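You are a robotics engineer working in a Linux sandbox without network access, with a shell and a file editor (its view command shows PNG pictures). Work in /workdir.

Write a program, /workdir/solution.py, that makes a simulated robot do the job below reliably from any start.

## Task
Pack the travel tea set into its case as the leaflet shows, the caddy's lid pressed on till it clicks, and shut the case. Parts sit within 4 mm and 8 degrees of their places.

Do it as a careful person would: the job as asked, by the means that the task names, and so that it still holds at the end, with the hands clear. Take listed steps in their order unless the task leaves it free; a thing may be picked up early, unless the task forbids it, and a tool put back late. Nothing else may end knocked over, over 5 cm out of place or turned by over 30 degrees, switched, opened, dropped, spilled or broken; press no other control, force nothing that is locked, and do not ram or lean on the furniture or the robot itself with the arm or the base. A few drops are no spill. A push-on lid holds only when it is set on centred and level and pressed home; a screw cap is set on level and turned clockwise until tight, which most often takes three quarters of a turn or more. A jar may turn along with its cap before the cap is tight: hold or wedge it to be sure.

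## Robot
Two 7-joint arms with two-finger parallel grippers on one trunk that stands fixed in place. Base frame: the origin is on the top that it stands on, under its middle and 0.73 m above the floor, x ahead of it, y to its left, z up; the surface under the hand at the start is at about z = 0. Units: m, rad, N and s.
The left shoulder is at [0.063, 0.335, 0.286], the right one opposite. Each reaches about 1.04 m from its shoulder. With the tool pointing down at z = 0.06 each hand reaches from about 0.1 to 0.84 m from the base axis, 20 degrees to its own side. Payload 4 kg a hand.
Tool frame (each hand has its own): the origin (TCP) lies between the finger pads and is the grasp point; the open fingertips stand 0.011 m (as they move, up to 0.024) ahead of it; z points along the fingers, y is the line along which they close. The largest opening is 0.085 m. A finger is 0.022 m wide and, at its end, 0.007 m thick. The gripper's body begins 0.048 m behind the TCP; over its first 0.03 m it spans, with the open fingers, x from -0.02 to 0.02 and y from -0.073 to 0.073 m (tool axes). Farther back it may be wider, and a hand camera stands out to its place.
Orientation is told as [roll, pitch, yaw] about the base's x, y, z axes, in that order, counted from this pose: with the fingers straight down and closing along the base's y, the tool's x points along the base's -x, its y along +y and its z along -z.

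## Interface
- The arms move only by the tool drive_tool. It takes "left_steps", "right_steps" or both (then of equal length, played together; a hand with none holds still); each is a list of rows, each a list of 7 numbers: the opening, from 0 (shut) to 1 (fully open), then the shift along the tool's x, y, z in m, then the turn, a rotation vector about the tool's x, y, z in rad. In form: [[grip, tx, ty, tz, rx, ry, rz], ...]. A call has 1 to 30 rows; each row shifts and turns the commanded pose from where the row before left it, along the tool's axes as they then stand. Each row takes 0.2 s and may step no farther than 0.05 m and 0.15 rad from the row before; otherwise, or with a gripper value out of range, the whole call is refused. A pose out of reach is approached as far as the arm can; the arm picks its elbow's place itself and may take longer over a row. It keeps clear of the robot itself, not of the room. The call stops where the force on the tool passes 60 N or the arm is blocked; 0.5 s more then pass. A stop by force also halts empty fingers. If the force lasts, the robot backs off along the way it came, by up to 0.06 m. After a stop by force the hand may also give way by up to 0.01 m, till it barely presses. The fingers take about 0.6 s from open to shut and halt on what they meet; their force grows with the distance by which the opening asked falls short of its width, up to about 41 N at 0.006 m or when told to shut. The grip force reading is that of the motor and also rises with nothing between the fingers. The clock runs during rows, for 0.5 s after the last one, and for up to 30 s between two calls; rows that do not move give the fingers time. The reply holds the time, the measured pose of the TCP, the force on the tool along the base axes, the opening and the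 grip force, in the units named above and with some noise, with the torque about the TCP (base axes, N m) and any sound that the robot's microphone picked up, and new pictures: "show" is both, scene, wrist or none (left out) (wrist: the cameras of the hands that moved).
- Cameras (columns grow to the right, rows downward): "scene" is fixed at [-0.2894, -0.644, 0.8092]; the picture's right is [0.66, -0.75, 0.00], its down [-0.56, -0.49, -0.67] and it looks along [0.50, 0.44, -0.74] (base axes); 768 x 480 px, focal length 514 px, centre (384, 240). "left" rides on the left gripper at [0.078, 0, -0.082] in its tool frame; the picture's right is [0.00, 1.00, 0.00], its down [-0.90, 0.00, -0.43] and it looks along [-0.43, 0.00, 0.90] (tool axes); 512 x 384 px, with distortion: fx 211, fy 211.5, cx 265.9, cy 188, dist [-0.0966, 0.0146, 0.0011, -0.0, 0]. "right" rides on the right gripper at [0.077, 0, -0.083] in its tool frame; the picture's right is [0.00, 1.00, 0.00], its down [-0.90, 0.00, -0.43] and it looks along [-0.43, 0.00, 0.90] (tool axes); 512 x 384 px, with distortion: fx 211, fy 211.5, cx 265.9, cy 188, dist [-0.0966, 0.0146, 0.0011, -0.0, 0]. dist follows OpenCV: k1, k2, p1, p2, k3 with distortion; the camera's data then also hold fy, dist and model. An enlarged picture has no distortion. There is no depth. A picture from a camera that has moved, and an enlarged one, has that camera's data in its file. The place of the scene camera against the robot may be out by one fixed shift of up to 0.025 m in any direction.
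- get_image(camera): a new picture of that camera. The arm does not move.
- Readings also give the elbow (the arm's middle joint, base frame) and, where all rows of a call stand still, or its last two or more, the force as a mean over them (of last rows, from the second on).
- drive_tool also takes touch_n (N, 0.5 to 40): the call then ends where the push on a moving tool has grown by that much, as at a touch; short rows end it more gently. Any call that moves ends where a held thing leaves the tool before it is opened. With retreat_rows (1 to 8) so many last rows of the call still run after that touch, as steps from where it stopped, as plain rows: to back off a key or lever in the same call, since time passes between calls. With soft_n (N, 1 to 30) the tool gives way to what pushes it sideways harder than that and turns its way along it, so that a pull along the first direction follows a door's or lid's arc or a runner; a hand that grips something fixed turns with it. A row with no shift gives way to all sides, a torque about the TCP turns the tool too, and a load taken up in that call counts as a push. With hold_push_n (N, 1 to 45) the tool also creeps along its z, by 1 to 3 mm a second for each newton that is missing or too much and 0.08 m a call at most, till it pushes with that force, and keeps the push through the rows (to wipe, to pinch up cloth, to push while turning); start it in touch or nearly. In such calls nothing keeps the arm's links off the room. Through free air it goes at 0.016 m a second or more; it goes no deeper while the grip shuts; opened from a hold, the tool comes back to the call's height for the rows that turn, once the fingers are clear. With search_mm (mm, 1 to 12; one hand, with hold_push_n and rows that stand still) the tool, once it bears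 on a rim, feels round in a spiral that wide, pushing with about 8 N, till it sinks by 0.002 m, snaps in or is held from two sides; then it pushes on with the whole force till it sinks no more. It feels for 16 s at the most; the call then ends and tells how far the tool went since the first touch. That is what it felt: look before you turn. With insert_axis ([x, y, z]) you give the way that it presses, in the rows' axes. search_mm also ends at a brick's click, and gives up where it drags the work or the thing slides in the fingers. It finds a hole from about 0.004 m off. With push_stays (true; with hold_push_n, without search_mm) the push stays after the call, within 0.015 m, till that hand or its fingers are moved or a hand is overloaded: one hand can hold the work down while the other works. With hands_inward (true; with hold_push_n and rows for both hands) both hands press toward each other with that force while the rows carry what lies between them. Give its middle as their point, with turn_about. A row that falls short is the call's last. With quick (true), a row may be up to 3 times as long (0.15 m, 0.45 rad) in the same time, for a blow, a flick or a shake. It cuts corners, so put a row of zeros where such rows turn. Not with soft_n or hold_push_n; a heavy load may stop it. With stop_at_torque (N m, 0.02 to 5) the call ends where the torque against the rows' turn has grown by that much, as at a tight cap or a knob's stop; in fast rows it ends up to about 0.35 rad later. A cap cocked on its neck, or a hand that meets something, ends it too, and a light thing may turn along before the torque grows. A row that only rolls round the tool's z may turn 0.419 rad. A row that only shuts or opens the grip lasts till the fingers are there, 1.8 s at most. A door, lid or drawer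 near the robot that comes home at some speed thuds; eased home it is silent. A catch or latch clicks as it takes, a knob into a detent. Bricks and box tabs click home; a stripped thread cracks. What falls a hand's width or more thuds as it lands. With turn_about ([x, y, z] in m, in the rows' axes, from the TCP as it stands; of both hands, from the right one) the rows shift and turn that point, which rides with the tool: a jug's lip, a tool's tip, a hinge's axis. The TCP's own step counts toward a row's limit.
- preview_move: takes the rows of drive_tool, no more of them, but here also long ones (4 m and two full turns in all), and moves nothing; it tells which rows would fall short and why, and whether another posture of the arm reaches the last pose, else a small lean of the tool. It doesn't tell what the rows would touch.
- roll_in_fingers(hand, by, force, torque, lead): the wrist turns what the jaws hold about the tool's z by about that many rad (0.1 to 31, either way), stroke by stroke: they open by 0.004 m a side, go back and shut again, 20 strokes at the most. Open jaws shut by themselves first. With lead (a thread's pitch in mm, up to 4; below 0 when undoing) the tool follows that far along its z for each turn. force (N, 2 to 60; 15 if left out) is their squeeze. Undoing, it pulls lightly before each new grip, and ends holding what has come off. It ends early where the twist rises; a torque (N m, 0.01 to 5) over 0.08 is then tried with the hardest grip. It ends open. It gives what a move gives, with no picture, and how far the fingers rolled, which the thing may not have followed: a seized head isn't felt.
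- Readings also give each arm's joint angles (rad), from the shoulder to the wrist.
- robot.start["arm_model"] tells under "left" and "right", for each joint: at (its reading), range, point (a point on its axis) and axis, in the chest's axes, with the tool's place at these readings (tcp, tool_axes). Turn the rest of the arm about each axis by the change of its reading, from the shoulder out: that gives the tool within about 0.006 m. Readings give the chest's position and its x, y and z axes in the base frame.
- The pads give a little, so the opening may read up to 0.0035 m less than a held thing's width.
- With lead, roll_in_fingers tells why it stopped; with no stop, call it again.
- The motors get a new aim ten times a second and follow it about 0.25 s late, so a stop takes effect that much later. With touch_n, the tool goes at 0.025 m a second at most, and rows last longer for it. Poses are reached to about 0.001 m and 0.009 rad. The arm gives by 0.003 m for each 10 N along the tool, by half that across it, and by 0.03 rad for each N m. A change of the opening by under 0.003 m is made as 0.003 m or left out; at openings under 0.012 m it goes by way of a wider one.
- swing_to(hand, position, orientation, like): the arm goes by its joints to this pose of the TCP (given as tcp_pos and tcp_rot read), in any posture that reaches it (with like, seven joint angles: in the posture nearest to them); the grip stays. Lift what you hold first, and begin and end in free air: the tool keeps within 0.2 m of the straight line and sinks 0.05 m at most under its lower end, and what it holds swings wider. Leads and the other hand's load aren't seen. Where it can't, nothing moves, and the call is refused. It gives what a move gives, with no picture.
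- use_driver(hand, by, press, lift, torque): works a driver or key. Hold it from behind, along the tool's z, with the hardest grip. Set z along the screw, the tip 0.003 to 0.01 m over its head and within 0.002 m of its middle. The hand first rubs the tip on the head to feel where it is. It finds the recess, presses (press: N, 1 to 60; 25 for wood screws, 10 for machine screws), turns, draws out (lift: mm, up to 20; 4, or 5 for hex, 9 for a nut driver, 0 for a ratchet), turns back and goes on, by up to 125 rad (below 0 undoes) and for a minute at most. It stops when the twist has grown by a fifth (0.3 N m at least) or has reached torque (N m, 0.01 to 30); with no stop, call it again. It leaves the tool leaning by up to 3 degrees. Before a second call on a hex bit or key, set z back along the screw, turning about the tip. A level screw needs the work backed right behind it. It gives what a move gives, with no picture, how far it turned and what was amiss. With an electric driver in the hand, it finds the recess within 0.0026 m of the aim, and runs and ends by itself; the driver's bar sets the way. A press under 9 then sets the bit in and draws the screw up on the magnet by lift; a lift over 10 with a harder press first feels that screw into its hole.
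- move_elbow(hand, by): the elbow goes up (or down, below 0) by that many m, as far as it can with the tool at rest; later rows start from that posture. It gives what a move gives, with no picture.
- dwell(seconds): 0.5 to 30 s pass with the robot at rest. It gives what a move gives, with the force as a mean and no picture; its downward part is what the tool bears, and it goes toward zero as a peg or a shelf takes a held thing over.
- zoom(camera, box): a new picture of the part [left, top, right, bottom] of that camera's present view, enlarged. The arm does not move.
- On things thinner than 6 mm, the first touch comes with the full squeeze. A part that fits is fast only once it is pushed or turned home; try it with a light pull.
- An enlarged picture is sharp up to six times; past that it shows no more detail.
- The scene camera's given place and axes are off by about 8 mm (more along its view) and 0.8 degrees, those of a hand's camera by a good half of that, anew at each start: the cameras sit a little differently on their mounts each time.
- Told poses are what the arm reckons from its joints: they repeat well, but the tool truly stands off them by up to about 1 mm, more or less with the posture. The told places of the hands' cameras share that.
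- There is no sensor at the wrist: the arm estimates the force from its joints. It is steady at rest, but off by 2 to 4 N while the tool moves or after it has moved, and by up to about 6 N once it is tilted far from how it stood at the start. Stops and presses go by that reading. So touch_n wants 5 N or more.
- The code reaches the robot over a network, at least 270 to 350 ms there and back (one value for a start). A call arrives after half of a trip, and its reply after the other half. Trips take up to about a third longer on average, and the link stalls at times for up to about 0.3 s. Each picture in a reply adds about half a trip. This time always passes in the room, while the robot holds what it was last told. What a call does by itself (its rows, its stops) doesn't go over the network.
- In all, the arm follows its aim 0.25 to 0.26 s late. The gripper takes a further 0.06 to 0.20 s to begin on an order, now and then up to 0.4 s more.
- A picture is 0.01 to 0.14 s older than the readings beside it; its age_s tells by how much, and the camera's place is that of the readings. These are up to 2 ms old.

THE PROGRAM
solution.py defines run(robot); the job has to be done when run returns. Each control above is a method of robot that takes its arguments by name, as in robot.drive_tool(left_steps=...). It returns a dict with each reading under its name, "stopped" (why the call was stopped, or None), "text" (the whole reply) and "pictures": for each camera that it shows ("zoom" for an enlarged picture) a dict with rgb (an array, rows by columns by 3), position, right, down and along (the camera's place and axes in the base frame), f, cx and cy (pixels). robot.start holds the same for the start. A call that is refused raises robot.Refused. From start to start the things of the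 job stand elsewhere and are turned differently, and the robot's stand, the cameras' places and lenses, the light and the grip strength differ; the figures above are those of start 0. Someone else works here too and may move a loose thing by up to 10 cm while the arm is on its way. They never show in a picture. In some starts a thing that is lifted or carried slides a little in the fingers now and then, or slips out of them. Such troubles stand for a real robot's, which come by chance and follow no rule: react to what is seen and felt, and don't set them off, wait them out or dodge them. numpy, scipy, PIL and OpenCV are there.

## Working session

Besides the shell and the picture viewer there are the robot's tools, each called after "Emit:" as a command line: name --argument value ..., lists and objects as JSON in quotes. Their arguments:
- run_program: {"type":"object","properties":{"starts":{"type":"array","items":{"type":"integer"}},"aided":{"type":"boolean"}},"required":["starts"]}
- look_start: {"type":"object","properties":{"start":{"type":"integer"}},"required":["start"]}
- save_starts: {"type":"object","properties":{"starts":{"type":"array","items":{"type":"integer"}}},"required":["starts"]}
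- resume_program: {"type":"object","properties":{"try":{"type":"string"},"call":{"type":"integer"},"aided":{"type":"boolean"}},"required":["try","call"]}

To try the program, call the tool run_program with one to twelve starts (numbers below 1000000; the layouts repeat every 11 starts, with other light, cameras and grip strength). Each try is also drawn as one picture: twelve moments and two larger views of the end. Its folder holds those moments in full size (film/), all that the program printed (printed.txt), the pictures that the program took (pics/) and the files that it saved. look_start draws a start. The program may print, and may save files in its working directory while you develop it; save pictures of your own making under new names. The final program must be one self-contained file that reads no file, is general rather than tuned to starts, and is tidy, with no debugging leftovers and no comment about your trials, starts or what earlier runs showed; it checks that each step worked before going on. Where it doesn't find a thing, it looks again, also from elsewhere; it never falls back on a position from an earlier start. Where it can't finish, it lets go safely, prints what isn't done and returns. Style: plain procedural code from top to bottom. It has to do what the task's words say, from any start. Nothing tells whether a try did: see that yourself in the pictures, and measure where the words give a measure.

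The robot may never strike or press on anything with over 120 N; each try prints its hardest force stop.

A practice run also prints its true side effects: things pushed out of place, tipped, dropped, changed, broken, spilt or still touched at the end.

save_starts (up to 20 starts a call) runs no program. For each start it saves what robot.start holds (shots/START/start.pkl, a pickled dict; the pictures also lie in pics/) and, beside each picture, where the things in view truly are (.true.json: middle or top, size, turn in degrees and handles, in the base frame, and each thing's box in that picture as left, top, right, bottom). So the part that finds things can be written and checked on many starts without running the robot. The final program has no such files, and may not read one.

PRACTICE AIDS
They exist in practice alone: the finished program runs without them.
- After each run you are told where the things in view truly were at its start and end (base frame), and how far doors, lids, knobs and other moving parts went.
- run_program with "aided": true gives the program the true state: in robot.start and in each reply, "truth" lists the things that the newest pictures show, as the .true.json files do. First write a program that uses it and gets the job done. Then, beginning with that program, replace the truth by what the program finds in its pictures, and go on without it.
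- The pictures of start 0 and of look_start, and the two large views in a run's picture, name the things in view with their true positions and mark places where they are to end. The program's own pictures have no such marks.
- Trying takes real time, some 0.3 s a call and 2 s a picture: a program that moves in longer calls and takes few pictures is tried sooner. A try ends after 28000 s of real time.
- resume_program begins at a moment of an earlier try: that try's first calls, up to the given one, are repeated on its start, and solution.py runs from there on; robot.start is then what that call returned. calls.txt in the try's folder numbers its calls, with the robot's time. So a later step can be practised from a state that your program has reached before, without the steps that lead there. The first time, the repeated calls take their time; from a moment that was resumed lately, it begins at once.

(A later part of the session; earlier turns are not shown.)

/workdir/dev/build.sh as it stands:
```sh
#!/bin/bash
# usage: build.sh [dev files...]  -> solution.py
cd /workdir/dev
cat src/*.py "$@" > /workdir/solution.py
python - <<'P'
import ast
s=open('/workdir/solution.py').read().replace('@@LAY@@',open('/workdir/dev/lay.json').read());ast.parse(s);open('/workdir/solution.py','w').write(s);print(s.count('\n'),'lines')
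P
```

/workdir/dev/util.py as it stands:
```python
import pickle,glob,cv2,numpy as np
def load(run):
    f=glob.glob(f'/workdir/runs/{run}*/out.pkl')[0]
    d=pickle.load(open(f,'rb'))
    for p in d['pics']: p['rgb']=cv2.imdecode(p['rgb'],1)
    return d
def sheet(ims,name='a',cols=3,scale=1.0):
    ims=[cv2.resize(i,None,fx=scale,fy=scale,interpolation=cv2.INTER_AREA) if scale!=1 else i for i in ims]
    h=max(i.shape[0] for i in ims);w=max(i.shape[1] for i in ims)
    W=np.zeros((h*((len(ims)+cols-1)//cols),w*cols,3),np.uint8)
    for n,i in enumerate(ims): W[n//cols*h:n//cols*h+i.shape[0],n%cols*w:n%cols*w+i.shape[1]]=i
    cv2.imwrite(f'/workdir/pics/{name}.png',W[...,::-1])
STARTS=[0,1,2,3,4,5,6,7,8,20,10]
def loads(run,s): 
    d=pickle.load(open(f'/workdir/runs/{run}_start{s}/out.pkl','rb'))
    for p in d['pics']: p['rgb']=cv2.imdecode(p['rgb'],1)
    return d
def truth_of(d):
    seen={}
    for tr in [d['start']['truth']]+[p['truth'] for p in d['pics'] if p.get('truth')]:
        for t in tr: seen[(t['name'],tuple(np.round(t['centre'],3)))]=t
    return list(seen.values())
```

```bash
cd /workdir/dev; cat src/85_shut.py; cat dev_log.py dev_run2.py dev_drop.py tf.sh tf.py tf2.py
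```

```text
# ---------------------------------------------------------------- shutting the case

def view_case():
    """Takes the working hand to where it has a good view of the case."""
    if not any(travel(T) for T in case_views((230, 330), (330, 550))[:6]):
        raise RuntimeError('there is no view of the case')


def measure_lid(angles):
    """Finds the lid's angle, near one of those given, in a new picture."""
    picture = look(np.vstack([around('lid', lid_frame(state['case'], angle), 15) for angle in angles]))

    def tried(angle):
        def place(numbers, _):
            case = state['case'] @ pose((*numbers[1:3], 0), numbers[3] * Z)
            return inv(camera(picture)) @ lid_frame(case, angle + numbers[0])

        solids = scenery('lid') + [block(lid_frame(state['case'], angle), 120, 67, 42, 72)]
        numbers, score, shown = adjust('lid', [picture], place, (0.03, 3, 3, 0.01), solids, (10, 5, 2, 1.5))
        note('lid', 'lid', [picture], camera(picture) @ place(numbers, 0), lid_frame(state['case'], angle), score, shown)
        return score * min(shown / 0.6, 1), angle + numbers[0]

    score, angle = max(map(tried, angles))
    if score < 0.55:
        state['astray'] = True
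        raise RuntimeError("the case's lid is not where it was")
    state['lid'] = max(angle, 0)


def lead_lid(tools):
    """Pinches the tab from where the hand stands backed off, and leads the lid down; if it is blocked, up again."""
    path = between(tools, 5., 0.05)
    glide(backed_off(tools[0], 25))
    done = not glide(tools[0], 4., touch_n=8) and abs(set_grip(0) - 32) < 4
    if done and drive(path[1:], touch_n=25):
        reached = np.argmin(apart(path, aim())[0])
        done = reached > len(path) - 4
        if not done:
            drive(path[reached::-1], touch_n=25)
    print('SWUNG', done, reading('wrist_force'), reading('opening'), state['sounds'].split())
    set_grip(44)
    glide(backed_off(aim(), 25), 5.)
    glide(shift(Z, 20) @ backed_off(aim(), 45))
    if not done:
        raise RuntimeError('the lid could not be led down by its tab')


def lower_lid():
    """Looks the packed parts over once more and lowers the case's lid onto its catch."""
    ways = lid_swings()
    if ways:
        take_hand(ways[0][1])
    view_case()
    measure_case([])
    for number in set(state['packed']) - {step[3] for step in STEPS}:
        check_seated(number)
    set_grip(44)
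    for cost, hand, tools, last in [way for way in lid_swings() if way[1] == state['hand']][:6]:
        if travel(backed_off(tools[0])):
            print('SWING', hand, round(cost, 1), np.degrees(last))
            measure_lid([state['lid']])
            state['sounds'] = ''
            lead_lid(tools)
            state['lid'] = LID_ON_CATCH
            return
    raise RuntimeError("there is no way to the lid's tab")


def latch_lid():
    """Presses the lowered lid home and looks whether it stays so."""
    view_case()
    measure_lid([LID_ON_CATCH / 2, LID_OPEN])
    print('LID', np.degrees(state['lid']))
    if state['lid'] > 0.1:
        raise RuntimeError('the lid is not down')
    if not clicked():
        press(origin(lid_frame(state['case'], state['lid']) @ pose((0, -66, LID_TOP))))
        view_case()
        measure_lid([LID_ON_CATCH / 2])
        print('LID', np.degrees(state['lid']))
    state['shut'] = state['lid'] < (1 if clicked() else 0.3) * LID_ON_CATCH
    if not state['shut']:
        state['sounds'] = ''
        raise RuntimeError("the lid's catch has not taken")


# ---------------------------------------------------------------- the job

def next_move():
    """Does whatever is due next: finding things, a step of the leaflet, or shutting the case."""
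    due = [number for number in range(len(STEPS)) if number not in state['packed']]
    lid_step = [step[0] for step in STEPS].index('caddy lid')
    if state['unrested']:
        rise_to_rest()
    elif state['cramped']:
        unwind()
    elif state['astray']:
        find_landmarks()
    elif len(state['calibrated']) < len(SIDE):
        calibrate(other_hand(state['hand']) if state['hand'] in state['calibrated'] else state['hand'])
    elif state['load']:
        deliver(due[0])
    elif missing():
        search()
    elif lid_step not in due and not state['packed'][lid_step].get('pressed'):
        press_caddy_lid(lid_step)
    elif due:
        fetch(due[0])
    elif state['lid'] > 0.2:
        lower_lid()
    else:
        latch_lid()


def withdraw():
    """Puts down what is still held and takes the working arm out of the way."""
    if state['load']:
        try:
            set_aside(len(state['packed']))
        except Exception as hitch:
            print('HITCH #%d' % _calls[0], hitch)
    if state['load']:
        set_down(shift(Z, -aim()[2, 3]) @ aim())
    park()


def run(robot):
    begin(robot)
    work(robot)


def work(robot):
    done, patience = 0, PATIENCE
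    while not state['shut'] and patience > 0:
        try:
            next_move()
            patience -= 1
        except Exception as hitch:
            print('HITCH #%d' % _calls[0], hitch if isinstance(hitch, RuntimeError) else __import__('traceback').format_exc())
            state['hitches'], patience = state['hitches'] + 1, patience - 4
        if len(state['packed']) > done:
            done, state['hitches'], patience = len(state['packed']), 0, PATIENCE
    try:
        withdraw()
    except Exception as hitch:
        print('The arm could not withdraw:', hitch)
    if not state['shut']:
        left = [STEPS[number][0] for number in range(len(STEPS)) if number not in state['packed']]
        print('Not done:', ', '.join([f'pack the {kind}' for kind in left] + ['shut the case']))
# ---- dev
_print=print
def print(*a):
    with open('log.txt','a') as f: _print(*a,file=f)
    if str(a[0]).startswith(('done','HITCH','Not','The')): _print(*a)
import pickle, json, time as _time
np.set_printoptions(precision=2, suppress=True, linewidth=200)
NAMES={'little clay pot':('pot',23.5),'infuser basket':('infuser',16),'clay pot lid':('pot lid',12.2),'glass tea pitcher':('pitcher',31),'small tea caddy':('caddy',28),'caddy lid':('caddy lid',8),'small clay cup':('cup',16),'bamboo tea scoop':('scoop',7.5)}
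state['log']=[]; _notes=[]; _calls=[0]
_call=call; _snaps={}
def snapshot():
    s={k:v for k,v in state.items() if k not in('robot','now','log','wide','sighting')};s['sighting']={}
    s['wide']={h:{k:v for k,v in p.items() if k!='rgb'} for h,p in state['wide'].items()}
    return pickle.dumps(s)
def restore(robot,blob,n):
    import base64
    state.update(pickle.loads(base64.b64decode(blob)),robot=robot,now=robot.start); _calls[0]=n
def call(control, **arguments):
    _snaps[_calls[0]]=snapshot()
    r=_call(control, **arguments); _calls[0]+=1
    with open('texts.txt','a') as f: f.write(f'#{_calls[0]} {control} '+json.dumps({k:(len(v) if k.endswith('steps') else v) for k,v in arguments.items()})+'\n'+'\n'.join(t for t in r['text'].split('\n') if not t.startswith(('truth','chest',other_hand(state['hand'])+'_')))+'\n')
    return r
_look=look
def look(points):
    p=_look(points); p['tool']=tool_pose(); p['opening']=1000*reading('opening'); p['truth']=state['now'].get('truth'); p['call']=_calls[0]; _pics.append(p); p['id']=len(_pics)-1
    return p
_pics=[]
def note(what,kind,pictures,T,before,score,shown):
    d=inv(before)@T
    print('  ',what,kind,'#%d'%_calls[0],'pic',[p['id'] for p in pictures],origin(d).round(1),np.degrees(turn_of(d)).round(1),'score %.2f shown %.2f'%(score,shown))
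    _notes.append(dict(what=what,kind=kind,pics=[p['id'] for p in pictures],T=T,before=before,score=score,state=snapshot()))
def dump():
    pickle.dump(dict(notes=_notes,snaps=_snaps,pics=[dict(p,rgb=cv2.imencode('.png',p['rgb'].astype(np.uint8))[1]) for p in _pics]),open('out.pkl','wb'))
def load_truth(tr):
    bs=[t for t in tr if 'board' in t['name']]
    boards=[pose(np.array(t['centre'])*1e3,Z*np.radians(t.get('yaw',0))) for t in bs]
    state['parts']=[]
    for t in tr:
        c=np.array(t['centre'])*1e3;yaw=np.radians(t.get('yaw',0))
        if t['name']=='travel tea case': state['case']=pose(c*[1,1,0],Z*yaw)
        elif 'leaflet' in t['name']: state['leaflet']=pose(c*[1,1,0],Z*yaw)@shift(Y,-96.5)
        elif t['name'] in NAMES:
            k,h=NAMES[t['name']];i=np.argmin([norm(origin(b)-c) for b in boards]);b=boards[i]
            l=origin(inv(b)@pose(c));a=np.argmax(np.abs(l[:2])-np.array(bs[i]['size'][:2])*500);out=b[:3,a]*np.sign(l[a])
            state['parts'].append(dict(kind=k,pose=pose(c,np.cross(Z,out)*np.radians(t.get('tilt',0)))@about(Z,yaw)@shift(Z,-h),packed=False))
    x,y=every(np.arange(120,480,20.),np.arange(-640,340,20.));P=np.c_[x,y,0*x]
    g=np.min([gap(P+4*Z,block(b,t['size'][0]*500,t['size'][1]*500,-500,500)) for b,t in zip(boards,bs)],0)
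    P[:,2]=8*(g<0);state['plain']=list(P[np.abs(g)>35])
_run=run
def run(robot):
    try: _run(robot)
    finally:
        dump(); print('done',len(state['packed']),state.get('clicked'),state.get('shut'),'t',state['now']['time_s'],'calls',_calls[0],'pics',len(_pics))
# ---- dev: lets go of parts in mid-carry
_follow=follow; _dropped=set(); _rng=[None]; _plan={}
DROP_STEPS=range(11); TIP=0.0
_hover=hover
def hover(seats,depth):
    n=len(state['packed'])
    if _rng[0] is None: _rng[0]=np.random.default_rng(int(abs(state['case'][0,3])*1000))
    r=_rng[0]
    if n in _dropped or n not in DROP_STEPS: return _hover(seats,depth)
    _dropped.add(n); _plan['armed']=True
    try: return _hover(seats,depth)
    finally: _plan['armed']=False
def follow(path,gaps):
    r=_rng[0]
    if not _plan.get('armed') or len(path)<12: return _follow(path,gaps)
    _plan['armed']=False
    k=int(len(path)*r.uniform(0.25,0.97)); hand=state['hand']; kind=state['load']['kind']
    _c=globals()['call']
    def cut_call(control,**a):
        rows=a[hand+'_steps']
        if len(rows)<30 or True:
            globals()['call']=_c
            j=max(1,min(len(rows)-1,int(len(rows)*r.uniform(0.2,0.9))))
            rows=[list(x) for x in rows[:j+2]]
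            for x in rows[j:]: x[0]=(KINDS[kind]['width']+8)/85
            rows+= [[0,0,0,0,0,0,0]]*4
            rep=_c(control,**{hand+'_steps':rows[:30]})
            rep=dict(_c(control,**{hand+'_steps':[[0,0,0,0,0,0,0]]}),stopped='dropped')
            print('HITCH-DROP',kind,origin(tool_pose()).round())
            return rep
    globals()['call']=cut_call
    try: _follow(path,gaps)
    finally: globals()['call']=_c
_inspect=inspect
def inspect(picture,cells,fallen):
    n=len(state['parts']);_inspect(picture,cells,fallen)
    if fallen:
        for p in state['parts'][n:]:
            c=centre_of(p['kind'],p['pose']);ts=[t for t in picture['truth'] or [] if NAMES.get(t['name'],'x')[0]==p['kind']]
            t=min(ts,key=lambda t:norm(np.array(t['centre'])*1e3-c)) if ts else None
            print('HITCH-FOUND',p['kind'],origin(inv(state['case'])@pose(c)).round(),'upset %d'%np.degrees(upset_of(p['pose'])),'truth',t and ((c-np.array(t['centre'])*1e3).round(),t.get('tilt')))
cd /workdir/dev; export OMP_NUM_THREADS=1 OPENBLAS_NUM_THREADS=1; python tf.py 0 & python tf.py 1; wait; python tf2.py $@
from lib import *
import lib
def falls():
    for s in range(22,30):
        d=rec('022',s)
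        for n in d['notes']:
            if n['what']=='fall' and n['truth']:
                state.update(pickle.loads(n['state']))
                yield s,n,[(t,d['pics'][i]) for t,i in zip(n['tags'],n['pics'])],np.array(n['truth']['centre'])*1e3,n['truth'].get('tilt',0)
def unjunk():
    # the placeholders are too fat: shrink them
    for p in state['parts']:
        if p.get('junk') and p['kind']=='pitcher': p.update(kind='infuser',pose=p['pose']@shift(Z,15))
if __name__=='__main__':
    half=int(sys.argv[1]);out=[]
    for i,(s,n,pics,c,tilt) in enumerate(falls()):
        if i%2!=half: continue
        k=n['kind'];unjunk()
        for tag,p in pics:
            if tag=='tile': continue
            t0=time.time();r=recognise(p,list(KINDS) if tag=='close' else [k],c+[3,-4,0],True)
            if not r: out.append(dict(s=s,id=p['id'],tag=tag,kind=k,tilt=tilt,ok=False,txt='none',T=None));continue
            rating,kk,T=r[0];e=norm(centre_of(kk,T)-c);u=np.degrees(upset_of(T))
            ok=kk==k and e<(9 if tag=='close' else 5) and abs(u-tilt)<10 and rating>(0.55 if tag=='close' else 0.45)
            out.append(dict(s=s,id=p['id'],tag=tag,kind=k,kk=kk,tilt=tilt,ok=ok,T=T,txt=f'{kk} {rating:.2f} e{e:.0f} u{u:.0f}',c=c,t=time.time()-t0))
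    pickle.dump(out,open(f'/tmp/tf{half}.pkl','wb'))
from tf import *
R=sum([pickle.load(open(f'/tmp/tf{h}.pkl','rb')) for h in (0,1)],[]);bad={(r['s'],r['id']):r for r in R if not r['ok']}
print(len(R),'bad',len(bad),'close',sum(r['tag']=='close' for r in bad.values()),'time',np.mean([r.get('t',0) for r in R]))
ims=[];mode=sys.argv[1] if len(sys.argv)>1 else 'bad';skip=int(sys.argv[2]) if len(sys.argv)>2 else 0
if mode=='flip': bad={(r['s'],r['id']):r for r in R if r['ok'] and r['tilt']>100 and r['tag']=='again'}
for s,n,pics,c,tilt in falls():
    for tag,p in pics:
        r=bad.get((s,p['id']))
        if r:
            im=draw(r['kk'],p,r['T'],[],1) if r['T'] is not None else plainim(p)
            u=pixels(p,placed(inv(camera(p)),c[None]))[0];rad=50*p['f']/placed(inv(camera(p)),c[None])[0,2]
            im=cv2.warpAffine(im,np.array([[130/rad,0,130-u[0]*130/rad],[0,130/rad,130-u[1]*130/rad]]),(260,260),flags=cv2.INTER_AREA)
            cv2.putText(im,f"{s}/{p['id']} {tag[0]} {r['kind']} {tilt}",(3,14),0,0.48,(255,255,0),1,cv2.LINE_AA);cv2.putText(im,r['txt'],(3,254),0,0.48,(0,255,255),1,cv2.LINE_AA);ims.append(im)
sheet(ims[skip:skip+30],'a',6)
```

```bash
cd /workdir/dev; ./build.sh dev_log.py dev_run2.py; cp -r src src_023; cat lib.py | head -70
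```

```text
2080 lines
import glob,json,time,sys,pickle
exec(compile(''.join(open(f).read() for f in sorted(glob.glob('/workdir/dev/src/*.py'))),'/tmp/all.py','exec'))
open('/tmp/all.py','w').write(''.join(open(f).read() for f in sorted(glob.glob('/workdir/dev/src/*.py'))))
from util import load,loads,sheet,truth_of,STARTS
np.set_printoptions(precision=2,suppress=True,linewidth=200)
NAMES={'little clay pot':('pot',23.5),'infuser basket':('infuser',16),'clay pot lid':('pot lid',12.2),'glass tea pitcher':('pitcher',31),'small tea caddy':('caddy',28),'caddy lid':('caddy lid',8),'small clay cup':('cup',16),'bamboo tea scoop':('scoop',7.5)}
MID={k:h for k,h in NAMES.values()}
def conv(p):
    eye=np.eye(4);eye[:3,:3]=np.c_[p['right'],p['down'],p['along']];eye[:3,3]=np.array(p['position'])*1e3
    u,_,v=np.linalg.svd(eye[:3,:3]);eye[:3,:3]=u@v
    T=p['tool'].copy();T[:3,3]*=1e3
    return dict(eye=eye,hand=p['hand'],f=p['f'],centre=np.array([p['cx'],p['cy']]),rgb=p['rgb'].astype(np.float32),fingers=finger_solids(T,p['opening']*1e3),tag=p['tag'],tool=T,truth=p.get('truth'))
def load_truth(tr):
    bs=[t for t in tr if 'board' in t['name']]
    boards=[pose(np.array(t['centre'])*1e3,Z*np.radians(t.get('yaw',0))) for t in bs]
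    state.update(parts=[],packed={},load=None,hand='left',lid=LID_OPEN,aim={h:rest_pose(h) for h in SIDE},leaflet=None)
    for t in tr:
        c=np.array(t['centre'])*1e3;yaw=np.radians(t.get('yaw',0))
        if t['name']=='travel tea case': state['case']=pose(c*[1,1,0],Z*yaw)
        elif 'leaflet' in t['name']: state['leaflet']=pose(c*[1,1,0],Z*yaw)@shift(Y,-96.5)
        elif t['name'] in NAMES:
            k,h=NAMES[t['name']];i=np.argmin([norm(origin(b)-c) for b in boards]);b=boards[i]
            l=origin(inv(b)@pose(c));a=np.argmax(np.abs(l[:2])-np.array(bs[i]['size'][:2])*500);out=b[:3,a]*np.sign(l[a])
            state['parts'].append(dict(kind=k,pose=pose(c,np.cross(Z,out)*np.radians(t.get('tilt',0)))@about(Z,yaw)@shift(Z,-h),packed=False,truth=t))
def draw(kind,p,T,solids=[],s=1,im=None,crop=False):
    if im is None: im=cv2.resize((255*(p['rgb']/255)**0.7).astype(np.uint8),None,fx=s,fy=s,interpolation=cv2.INTER_CUBIC)
    C=inv(camera(p))@T;e,_=shown_edges(kind,p,C,solids)
    if len(e)<3: return im
    a,o,st,px=edge_peaks(p,moved(C,e),1);w,_=agreement(o,st,0.2+0.4*px)
    U=(pixels(p,placed(C,e[:,0]))+0.5)*s-0.5
    for u,ww in zip(U,w): cv2.circle(im,tuple((u*16).astype(int)),14,(0,255,0) if ww>0.5 else (255,0,0),-1,cv2.LINE_AA,4)
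    if crop:
        c=(U.min(0)+U.max(0))/2;r=(U.max(0)-U.min(0)).max()*0.58
        im=cv2.warpAffine(im,np.array([[crop/2/r,0,crop/2-c[0]*crop/2/r],[0,crop/2/r,crop/2-c[1]*crop/2/r]]),(crop,crop),flags=cv2.INTER_CUBIC)
    return im
def setup(s,run='008'):
    d=loads(run,s);load_truth(truth_of(d));lens,res=pickle.load(open('/workdir/dev/lens.pkl','rb'))[s]
    state['lens']=lens;state['case']=res['right'];return d
def part_pics(d,part):
    t=part['truth'];o=[]
    for p in d['pics']:
        if p['tag'].startswith('part '+t['name']):
            c=conv(p);u=pixels(c,placed(inv(camera(c)),np.array([t['centre']])*1e3))[0]
            if norm(u-[256,192])<70: o.append(c)
    return o
def rec(run,s):
    d=pickle.load(open(f'/workdir/runs/{run}_start{s}/out.pkl','rb'))
    for p in d['pics']: p['rgb']=cv2.imdecode(p['rgb'],1).astype(np.float32)
    return d
def at(d,call): state.update(pickle.loads(d['snaps'][call]))
def plainim(p): return (255*(p['rgb']/255)**0.7).astype(np.uint8)
def label(im,t): cv2.putText(im,str(t),(4,16),0,0.55,(255,255,0),1,cv2.LINE_AA); return im
def show_notes(d,sel,cols=3,s=1,name='a'):
    ims=[]
    for n in d['notes']:
        if sel(n):
            state.update(pickle.loads(n['state']))
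            for i in n['pics']: ims.append(label(draw(n['kind'],d['pics'][i],n['T'],[],s),f"{i} {n['what']} {n['kind']} {n['score']:.2f}"))
    sheet(ims,name,cols)
def note(*a): pass
```

Emit:
run_program --starts '[33,34,35,36,37,38,39,40,41,42,43]' --aided true

```text
start 33: the program ran to its end; ended at 943 s after 505 calls; force stops 0; side effects: none; picture: runs/023_start33/film.png
truly, at the start (base frame, m): travel tea case middle [0.215, -0.223, 0.015], turned -89.0 degrees; little clay pot middle [0.243, -0.021, 0.026], turned -72.0 degrees; infuser basket middle [0.236, 0.199, 0.024], turned 61.0 degrees; clay pot lid middle [0.224, 0.098, 0.02], turned 51.0 degrees; glass tea pitcher middle [0.317, -0.427, 0.039], turned -33.0 degrees; small tea caddy middle [0.351, -0.539, 0.036], turned 72.0 degrees; small clay cup middle [0.126, 0.178, 0.024], turned 92.0 degrees; small clay cup middle [0.136, 0.087, 0.024], turned 168.0 degrees; small clay cup middle [0.157, -0.458, 0.024], turned -19.0 degrees; small clay cup middle [0.228, -0.43, 0.024], turned -90.0 degrees; bamboo tea scoop middle [0.104, -0.551, 0.013], turned 69.0 degrees; caddy lid middle [0.231, -0.585, 0.016], turned -130.0 degrees; tea set leaflet middle [0.487, 0.171, 0.133], turned -90.0 degrees; travel tea case lid middle [0.351, -0.222, 0.093], turned to 108.0 degrees (shut 0.0, open 108.0); second tea set board middle [0.233, -0.5, 0.004], turned -90.0 degrees
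truly, at the end (base frame, m): travel tea case middle [0.215, -0.223, 0.015], turned -90.0 degrees; second tea set board middle [0.233, -0.5, 0.004], turned -90.0 degrees
truly, parts that move: travel tea case lid turns from 0 (shut) to 108 (open) degrees: 108 at the start, -0 to 108 on the way, -0 at the end
done 11 None True t 942.7 calls 505 pics 127

start 34: the program ran to its end; ended at 893 s after 471 calls; force stops 0; side effects: none; picture: runs/023_start34/film.png
truly, at the start (base frame, m): travel tea case middle [0.236, -0.112, 0.015], turned 177.0 degrees; little clay pot middle [0.378, 0.175, 0.032], turned -54.0 degrees; infuser basket middle [0.388, 0.349, 0.024], turned 136.0 degrees; clay pot lid middle [0.285, 0.128, 0.012], turned -72.0 degrees; glass tea pitcher middle [0.363, -0.29, 0.039], turned -90.0 degrees; small tea caddy middle [0.181, -0.351, 0.036], turned 154.0 degrees; small clay cup middle [0.219, 0.354, 0.024], turned -155.0 degrees; small clay cup middle [0.177, 0.114, 0.016], turned -15.0 degrees; small clay cup middle [0.195, -0.28, 0.024], turned -90.0 degrees; small clay cup middle [0.278, -0.28, 0.024], turned -90.0 degrees; bamboo tea scoop middle [0.231, -0.442, 0.016], turned -9.0 degrees; caddy lid middle [0.364, -0.419, 0.016], turned -89.0 degrees; tea set leaflet middle [0.557, 0.262, 0.133], turned -87.0 degrees; travel tea case lid middle [0.23, -0.248, 0.093], turned to 108.0 degrees (shut 0.0, open 108.0); first tea set board middle [0.283, 0.26, 0.004], turned -90.0 degrees; second tea set board middle [0.283, -0.35, 0.004], turned -90.0 degrees
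truly, at the end (base frame, m): travel tea case middle [0.236, -0.112, 0.015], turned 178.0 degrees; little clay pot middle [0.306, -0.142, 0.032], turned 177.0 degrees; infuser basket middle [0.307, -0.142, 0.041], turned 162.0 degrees; clay pot lid middle [0.307, -0.142, 0.062], turned -59.0 degrees; glass tea pitcher middle [0.209, -0.139, 0.039], turned 179.0 degrees; small clay cup middle [0.251, -0.071, 0.024], turned -35.0 degrees; small clay cup middle [0.328, -0.074, 0.024], turned -44.0 degrees
truly, parts that move: travel tea case lid turns from 0 (shut) to 108 (open) degrees: 108 at the start, -0 to 108 on the way, -0 at the end
HITCH #113 the arm met something on its way
HITCH #114 a part slipped out of the fingers
HITCH #154 the infuser could not be gripped
done 11 None True t 892.9 calls 471 pics 134

start 35: the program ran to its end; ended at 957 s after 458 calls; force stops 0; side effects: none; picture: runs/023_start35/film.png
truly, at the start (base frame, m): travel tea case middle [0.309, -0.123, 0.015], turned -163.0 degrees; little clay pot middle [0.381, 0.195, 0.032], turned -18.0 degrees; infuser basket middle [0.407, 0.301, 0.024], turned -147.0 degrees; clay pot lid middle [0.276, 0.191, 0.02], turned -59.0 degrees; glass tea pitcher middle [0.413, -0.34, 0.039], turned -90.0 degrees; small tea caddy middle [0.4, -0.418, 0.036], turned 175.0 degrees; small clay cup middle [0.291, 0.305, 0.024], turned -124.0 degrees; small clay cup middle [0.233, 0.087, 0.02], turned -19.0 degrees; small clay cup middle [0.245, -0.33, 0.024], turned -90.0 degrees; small clay cup middle [0.334, -0.306, 0.024], turned 15.0 degrees; bamboo tea scoop middle [0.201, -0.425, 0.013], turned -110.0 degrees; caddy lid middle [0.327, -0.492, 0.016], turned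 51.0 degrees; travel tea case lid middle [0.349, -0.253, 0.093], turned to 108.0 degrees (shut 0.0, open 108.0); tea set leaflet middle [0.613, 0.278, 0.133], turned -87.0 degrees; first tea set board middle [0.337, 0.211, 0.004], turned -88.0 degrees; second tea set board middle [0.333, -0.4, 0.004], turned -90.0 degrees
truly, at the end (base frame, m): travel tea case middle [0.31, -0.124, 0.015], turned -163.0 degrees; little clay pot middle [0.385, -0.128, 0.032], turned -163.0 degrees; infuser basket middle [0.387, -0.127, 0.041], turned -163.0 degrees; clay pot lid middle [0.386, -0.127, 0.062], turned -28.0 degrees; small clay cup middle [0.383, -0.057, 0.024], turned -151.0 degrees; small clay cup middle [0.312, -0.079, 0.024], turned -32.0 degrees
truly, parts that move: travel tea case lid turns from 0 (shut) to 108 (open) degrees: 108 at the start, -0 to 108 on the way, -0 at the end
HITCH #363 the case is not where it was
HITCH #370 the case is not where it was
HITCH #377 the case is not where it was
HITCH #384 the case is not where it was
HITCH #393 the case is not where it was
HITCH #402 the case is not where it was
done 11 None True t 956.5 calls 458 pics 131

start 36: the program ran to its end; ended at 816 s after 438 calls; force stops 0; side effects: none; picture: runs/023_start36/film.png
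truly, at the start (base frame, m): travel tea case middle [0.263, -0.236, 0.015], turned -88.0 degrees; little clay pot middle [0.169, 0.093, 0.032], turned -175.0 degrees; infuser basket middle [0.363, 0.227, 0.02], turned -169.0 degrees; clay pot lid middle [0.281, -0.037, 0.012], turned 166.0 degrees; glass tea pitcher middle [0.195, -0.41, 0.039], turned 88.0 degrees; small tea caddy middle [0.394, -0.531, 0.036], turned -101.0 degrees; small clay cup middle [0.257, 0.213, 0.024], turned 152.0 degrees; small clay cup middle [0.375, -0.037, 0.016], turned -157.0 degrees; small clay cup middle [0.195, -0.489, 0.024], turned 138.0 degrees; small clay cup middle [0.28, -0.469, 0.024], turned -56.0 degrees; bamboo tea scoop middle [0.287, -0.614, 0.014], turned 96.0 degrees; caddy lid middle [0.155, -0.578, 0.014], turned 126.0 degrees; tea set leaflet middle [0.551, 0.041, 0.133], turned -87.0 degrees; travel tea case lid middle [0.398, -0.232, 0.093], turned to 108.0 degrees (shut 0.0, open 108.0); first tea set board middle [0.283, 0.11, 0.004], turned -90.0 degrees; second tea set board middle [0.283, -0.5, 0.004], turned -90.0 degrees
truly, at the end (base frame, m): travel tea case middle [0.264, -0.234, 0.015], turned -88.0 degrees; little clay pot middle [0.288, -0.162, 0.032], turned -88.0 degrees; infuser basket middle [0.288, -0.161, 0.041], turned 57.0 degrees; clay pot lid middle [0.289, -0.161, 0.062], turned 153.0 degrees; small clay cup middle [0.218, -0.146, 0.024], turned 110.0 degrees; small clay cup middle [0.222, -0.221, 0.024], turned 176.0 degrees; second tea set board middle [0.283, -0.5, 0.004], turned -90.0 degrees
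truly, parts that move: travel tea case lid turns from 0 (shut) to 108 (open) degrees: 108 at the start, -0 to 108 on the way, -0 at the end; brown gift box left front ear turns from 90 (shut) to 0 (open) degrees: -0 at the start, -0 to -0 on the way, -0 at the end; brown gift box wall top turns from 90 (shut) to 0 (open) degrees: -0 at the start, -0 to -0 on the way, -0 at the end; brown gift box left back ear turns from 90 (shut) to 0 (open) degrees: 0 at the start, 0 to 0 on the way, 0 at the end; brown gift box right front ear turns from 90 (shut) to 0 (open) degrees: -0 at the start, -0 to -0 on the way, -0 at the end
done 11 None True t 815.3 calls 438 pics 112

start 37: the program ran to its end; ended at 762 s after 411 calls; force stops 0; side effects: none; picture: runs/023_start37/film.png
truly, at the start (base frame, m): travel tea case middle [0.291, -0.235, 0.015], turned -87.0 degrees; little clay pot middle [0.423, 0.125, 0.032], turned -104.0 degrees; infuser basket middle [0.46, 0.217, 0.024], turned -3.0 degrees; clay pot lid middle [0.248, 0.014, 0.02], turned -148.0 degrees; glass tea pitcher middle [0.428, -0.417, 0.039], turned 162.0 degrees; small tea caddy middle [0.397, -0.619, 0.033], turned 103.0 degrees; small clay cup middle [0.246, 0.142, 0.024], turned 144.0 degrees; small clay cup middle [0.341, -0.036, 0.016], turned -83.0 degrees; small clay cup middle [0.245, -0.43, 0.024], turned -90.0 degrees; small clay cup middle [0.314, -0.449, 0.024], turned 176.0 degrees; bamboo tea scoop middle [0.214, -0.596, 0.016], turned -71.0 degrees; caddy lid middle [0.289, -0.574, 0.016], turned 92.0 degrees; travel tea case lid middle [0.426, -0.228, 0.093], turned to 108.0 degrees (shut 0.0, open 108.0); second tea set board middle [0.333, -0.5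, 0.004], turned -90.0 degrees; tea set leaflet middle [0.605, 0.176, 0.133], turned -87.0 degrees; first tea set board middle [0.352, 0.114, 0.004], turned -88.0 degrees
truly, at the end (base frame, m): travel tea case middle [0.287, -0.237, 0.015], turned -87.0 degrees; little clay pot middle [0.31, -0.164, 0.032], turned -87.0 degrees; infuser basket middle [0.311, -0.163, 0.041], turned -42.0 degrees; clay pot lid middle [0.311, -0.163, 0.062], turned -115.0 degrees; glass tea pitcher middle [0.317, -0.261, 0.039], turned -87.0 degrees; small tea caddy middle [0.321, -0.329, 0.036], turned 105.0 degrees; small clay cup middle [0.241, -0.15, 0.024], turned 113.0 degrees; small clay cup middle [0.244, -0.226, 0.024], turned -110.0 degrees; small clay cup middle [0.244, -0.225, 0.034], turned -58.0 degrees; small clay cup middle [0.241, -0.149, 0.034], turned -124.0 degrees; second tea set board middle [0.333, -0.5, 0.004], turned -90.0 degrees
truly, parts that move: travel tea case lid turns from 0 (shut) to 108 (open) degrees: 108 at the start, -0 to 108 on the way, -0 at the end
done 11 None True t 762.2 calls 411 pics 105

start 38: the program ran to its end; ended at 764 s after 424 calls; force stops 0; side effects: none; picture: runs/023_start38/film.png
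truly, at the start (base frame, m): travel tea case middle [0.253, -0.17, 0.015], turned -179.0 degrees; little clay pot middle [0.214, 0.024, 0.032], turned -71.0 degrees; infuser basket middle [0.332, 0.197, 0.024], turned 136.0 degrees; clay pot lid middle [0.316, -0.037, 0.012], turned -36.0 degrees; glass tea pitcher middle [0.313, -0.44, 0.039], turned -90.0 degrees; small tea caddy middle [0.365, -0.53, 0.033], turned 167.0 degrees; small clay cup middle [0.158, 0.157, 0.024], turned 93.0 degrees; small clay cup middle [0.111, -0.017, 0.016], turned 124.0 degrees; bamboo tea scoop middle [0.213, -0.518, 0.016], turned 15.0 degrees; caddy lid middle [0.286, -0.604, 0.016], turned 34.0 degrees; tea set leaflet middle [0.491, 0.097, 0.133], turned -92.0 degrees; second tea set board middle [0.233, -0.5, 0.004], turned -90.0 degrees; travel tea case lid middle [0.256, -0.305, 0.093], turned to 108.0 degrees (shut 0.0, open 108.0); first tea set board middle [0.233, 0.11, 0.004], turned -90.0 degrees
truly, at the end (base frame, m): travel tea case middle [0.251, -0.171, 0.015], turned -179.0 degrees; little clay pot middle [0.322, -0.195, 0.032], turned -179.0 degrees; infuser basket middle [0.323, -0.196, 0.041], turned 139.0 degrees; clay pot lid middle [0.322, -0.196, 0.062], turned -37.0 degrees; glass tea pitcher middle [0.225, -0.199, 0.039], turned -179.0 degrees; small tea caddy middle [0.158, -0.201, 0.036], turned -8.0 degrees; small clay cup middle [0.339, -0.127, 0.024], turned 49.0 degrees; small clay cup middle [0.264, -0.128, 0.024], turned 155.0 degrees; bamboo tea scoop middle [0.178, -0.13, 0.028], turned 1.0 degrees; caddy lid middle [0.158, -0.201, 0.06], turned 125.0 degrees; second tea set board middle [0.233, -0.5, 0.004], turned -90.0 degrees
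truly, parts that move: travel tea case lid turns from 0 (shut) to 108 (open) degrees: 108 at the start, -0 to 108 on the way, -0 at the end
done 11 None True t 764.0 calls 424 pics 117

start 39: the program ran to its end; ended at 841 s after 445 calls; force stops 0; side effects: none; picture: runs/023_start39/film.png
truly, at the start (base frame, m): travel tea case middle [0.277, -0.19, 0.015], turned 172.0 degrees; little clay pot middle [0.271, 0.181, 0.032], turned 91.0 degrees; infuser basket middle [0.415, 0.262, 0.02], turned 175.0 degrees; clay pot lid middle [0.281, 0.011, 0.012], turned 114.0 degrees; glass tea pitcher middle [0.363, -0.39, 0.039], turned -90.0 degrees; small tea caddy middle [0.281, -0.465, 0.036], turned 94.0 degrees; small clay cup middle [0.333, 0.277, 0.021], turned -85.0 degrees; small clay cup middle [0.198, 0.086, 0.024], turned 4.0 degrees; bamboo tea scoop middle [0.174, -0.46, 0.016], turned -163.0 degrees; caddy lid middle [0.278, -0.536, 0.016], turned 59.0 degrees; tea set leaflet middle [0.545, 0.182, 0.133], turned -90.0 degrees; travel tea case lid middle [0.259, -0.324, 0.093], turned to 108.0 degrees (shut 0.0, open 108.0); first tea set board middle [0.283, 0.16, 0.004], turned -90.0 degrees; second tea set board middle [0.283, -0.45, 0.004], turned -90.0 degrees
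truly, at the end (base frame, m): travel tea case middle [0.277, -0.19, 0.015], turned 172.0 degrees; infuser basket middle [0.345, -0.224, 0.041], turned 141.0 degrees; small clay cup middle [0.296, -0.15, 0.024], turned 115.0 degrees; second tea set board middle [0.283, -0.45, 0.004], turned -90.0 degrees
truly, parts that move: travel tea case lid turns from 0 (shut) to 108 (open) degrees: 108 at the start, -0 to 108 on the way, -0 at the end
HITCH #101 the arm met something on its way
HITCH #102 a part slipped out of the fingers
done 11 None True t 840.8 calls 445 pics 108

start 40: the program ran to its end; ended at 840 s after 440 calls; force stops 0; side effects: none; picture: runs/023_start40/film.png
truly, at the start (base frame, m): travel tea case middle [0.32, -0.122, 0.015], turned -168.0 degrees; little clay pot middle [0.409, 0.14, 0.032], turned 90.0 degrees; infuser basket middle [0.449, 0.31, 0.024], turned -171.0 degrees; clay pot lid middle [0.328, 0.22, 0.02], turned -90.0 degrees; glass tea pitcher middle [0.418, -0.358, 0.039], turned -23.0 degrees; small tea caddy middle [0.343, -0.422, 0.036], turned 79.0 degrees; small clay cup middle [0.372, 0.324, 0.021], turned 28.0 degrees; small clay cup middle [0.235, 0.199, 0.024], turned -164.0 degrees; small clay cup middle [0.245, -0.33, 0.024], turned -90.0 degrees; small clay cup middle [0.33, -0.349, 0.024], turned -100.0 degrees; bamboo tea scoop middle [0.271, -0.496, 0.016], turned 88.0 degrees; caddy lid middle [0.34, -0.503, 0.016], turned 66.0 degrees; tea set leaflet middle [0.616, 0.193, 0.133], turned -87.0 degrees; travel tea case lid middle [0.349, -0.255, 0.093], turned to 108.0 degrees (shut 0.0, open 108.0); first tea set board middle [0.333, 0.21, 0.004], turned -90.0 degrees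; second tea set board middle [0.333, -0.4, 0.004], turned -90.0 degrees
truly, at the end (base frame, m): travel tea case middle [0.32, -0.122, 0.015], turned -168.0 degrees; little clay pot middle [0.395, -0.133, 0.032], turned -168.0 degrees; infuser basket middle [0.396, -0.134, 0.041], turned 153.0 degrees; clay pot lid middle [0.395, -0.134, 0.062], turned -78.0 degrees; small clay cup middle [0.4, -0.063, 0.034], turned -122.0 degrees; small clay cup middle [0.401, -0.062, 0.024], turned 171.0 degrees
truly, parts that move: travel tea case lid turns from 0 (shut) to 108 (open) degrees: 108 at the start, -0 to 108 on the way, -0 at the end
HITCH #359 the case is not where it was
done 11 None True t 840.0 calls 440 pics 122

start 41: the program ran to its end; ended at 842 s after 453 calls; force stops 0; side effects: none; picture: runs/023_start41/film.png
truly, at the start (base frame, m): travel tea case middle [0.471, -0.329, 0.015], turned 110.0 degrees; little clay pot middle [0.308, -0.028, 0.024], turned 161.0 degrees; infuser basket middle [0.244, 0.2, 0.024], turned -90.0 degrees; clay pot lid middle [0.148, 0.124, 0.02], turned -16.0 degrees; glass tea pitcher middle [0.324, -0.519, 0.039], turned -146.0 degrees; small tea caddy middle [0.318, -0.737, 0.028], turned 84.0 degrees; small clay cup middle [0.113, 0.224, 0.016], turned 129.0 degrees; small clay cup middle [0.182, 0.004, 0.024], turned -21.0 degrees; small clay cup middle [0.155, -0.472, 0.024], turned -94.0 degrees; small clay cup middle [0.26, -0.5, 0.024], turned -178.0 degrees; bamboo tea scoop middle [0.116, -0.678, 0.008], turned 148.0 degrees; caddy lid middle [0.222, -0.624, 0.016], turned -139.0 degrees; travel tea case lid middle [0.343, -0.376, 0.093], turned to 108.0 degrees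 (shut 0.0, open 108.0); tea set leaflet middle [0.5, 0.171, 0.133], turned -89.0 degrees; first tea set board middle [0.234, 0.108, 0.004], turned -82.0 degrees; second tea set board middle [0.245, -0.569, 0.004], turned -96.0 degrees
truly, at the end (base frame, m): travel tea case middle [0.472, -0.33, 0.015], turned 110.0 degrees; little clay pot middle [0.472, -0.406, 0.032], turned 110.0 degrees; infuser basket middle [0.473, -0.407, 0.041], turned -159.0 degrees; clay pot lid middle [0.473, -0.407, 0.062], turned -176.0 degrees; small clay cup middle [0.542, -0.401, 0.024], turned -106.0 degrees; second tea set board middle [0.245, -0.569, 0.004], turned -96.0 degrees
truly, parts that move: travel tea case lid turns from 0 (shut) to 108 (open) degrees: 108 at the start, -0 to 108 on the way, -0 at the end
HITCH #51 the case is not where it was
HITCH #177 the pot lid could not be gripped
done 11 None True t 841.4 calls 453 pics 125

start 42: the program ran to its end; ended at 718 s after 400 calls; force stops 0; side effects: none; picture: runs/023_start42/film.png
truly, at the start (base frame, m): travel tea case middle [0.282, -0.137, 0.015], turned -92.0 degrees; little clay pot middle [0.409, 0.235, 0.032], turned 174.0 degrees; infuser basket middle [0.461, 0.329, 0.021], turned -70.0 degrees; clay pot lid middle [0.217, 0.067, 0.012], turned -53.0 degrees; glass tea pitcher middle [0.422, -0.341, 0.039], turned -86.0 degrees; small tea caddy middle [0.433, -0.491, 0.036], turned 169.0 degrees; small clay cup middle [0.271, 0.328, 0.021], turned -76.0 degrees; small clay cup middle [0.249, 0.225, 0.024], turned 141.0 degrees; small clay cup middle [0.254, -0.343, 0.024], turned -86.0 degrees; small clay cup middle [0.349, -0.357, 0.024], turned 146.0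 degrees; bamboo tea scoop middle [0.266, -0.49, 0.016], turned -93.0 degrees; caddy lid middle [0.354, -0.468, 0.016], turned -64.0 degrees; travel tea case lid middle [0.418, -0.142, 0.093], turned to 108.0 degrees (shut 0.0, open 108.0); second tea set board middle [0.346, -0.407, 0.004], turned -86.0 degrees; tea set leaflet middle [0.625, 0.256, 0.133], turned -92.0 degrees; first tea set board middle [0.337, 0.214, 0.004], turned -89.0 degrees
truly, at the end (base frame, m): travel tea case middle [0.281, -0.136, 0.015], turned -92.0 degrees; little clay pot middle [0.311, -0.067, 0.032], turned -92.0 degrees; infuser basket middle [0.311, -0.065, 0.041], turned -92.0 degrees; clay pot lid middle [0.311, -0.065, 0.062], turned -72.0 degrees; small clay cup middle [0.24, -0.121, 0.034], turned -81.0 degrees; small clay cup middle [0.243, -0.044, 0.024], turned 123.0 degrees; small clay cup middle [0.239, -0.12, 0.024], turned 170.0 degrees
truly, parts that move: travel tea case lid turns from 0 (shut) to 108 (open) degrees: 108 at the start, -0 to 108 on the way, -0 at the end
done 11 None True t 717.9 calls 400 pics 98

start 43: the program ran to its end; ended at 542 s after 225 calls; force stops 0; side effects: none; picture: runs/023_start43/film.png
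truly, at the start (base frame, m): travel tea case middle [0.282, -0.237, 0.015], turned -82.0 degrees; little clay pot middle [0.277, -0.032, 0.024], turned 96.0 degrees; infuser basket middle [0.436, 0.156, 0.024], turned -134.0 degrees; clay pot lid middle [0.416, 0.004, 0.02], turned 124.0 degrees; glass tea pitcher middle [0.413, -0.44, 0.039], turned -90.0 degrees; small tea caddy middle [0.31, -0.595, 0.036], turned -123.0 degrees; small clay cup middle [0.267, 0.145, 0.024], turned -16.0 degrees; small clay cup middle [0.241, 0.068, 0.024], turned 96.0 degrees; small clay cup middle [0.232, -0.466, 0.024], turned 173.0 degrees; small clay cup middle [0.328, -0.43, 0.024], turned -90.0 degrees; bamboo tea scoop middle [0.205, -0.583, 0.014], turned 53.0 degrees; caddy lid middle [0.431, -0.573, 0.016], turned 172.0 degrees; travel tea case lid middle [0.416, -0.219, 0.093], turned to 108.0 degrees (shut 0.0, open 108.0); first tea set board middle [0.341, 0.107, 0.004], turned -92.0 degrees; second tea set board middle [0.333, -0.5, 0.004], turned -90.0 degrees; tea set leaflet middle [0.61, 0.13, 0.133], turned -90.0 degrees
truly, at the end (base frame, m): travel tea case middle [0.282, -0.237, 0.015], turned -82.0 degrees; little clay pot middle [0.277, -0.032, 0.024], turned 96.0 degrees; infuser basket middle [0.436, 0.156, 0.024], turned -134.0 degrees; clay pot lid middle [0.416, 0.004, 0.02], turned 124.0 degrees; glass tea pitcher middle [0.413, -0.44, 0.039], turned -90.0 degrees; small tea caddy middle [0.31, -0.595, 0.036], turned -123.0 degrees; small clay cup middle [0.267, 0.145, 0.024], turned -16.0 degrees; small clay cup middle [0.241, 0.068, 0.024], turned 96.0 degrees; small clay cup middle [0.232, -0.466, 0.024], turned 173.0 degrees; small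 clay cup middle [0.328, -0.43, 0.024], turned -90.0 degrees; bamboo tea scoop middle [0.205, -0.583, 0.014], turned 53.0 degrees; caddy lid middle [0.431, -0.573, 0.016], turned 172.0 degrees; second tea set board middle [0.333, -0.5, 0.004], turned -90.0 degrees
truly, parts that move: travel tea case lid turns from 0 (shut) to 108 (open) degrees: 108 at the start, 108 to 108 on the way, 108 at the end
HITCH #35 the case is not where it was
HITCH #58 the case is not where it was
HITCH #81 the case is not where it was
HITCH #101 the case is not where it was
HITCH #121 the case is not where it was
HITCH #145 the case is not where it was
HITCH #168 the case is not where it was
HITCH #190 the case is not where it was
HITCH #213 the case is not where it was
Not done: pack the pot, pack the infuser, pack the pot lid, pack the pitcher, pack the caddy, pack the caddy lid, pack the cup, pack the cup, pack the cup, pack the cup, pack the scoop, shut the case
done 0 None False t 541.7 calls 225 pics 67
```

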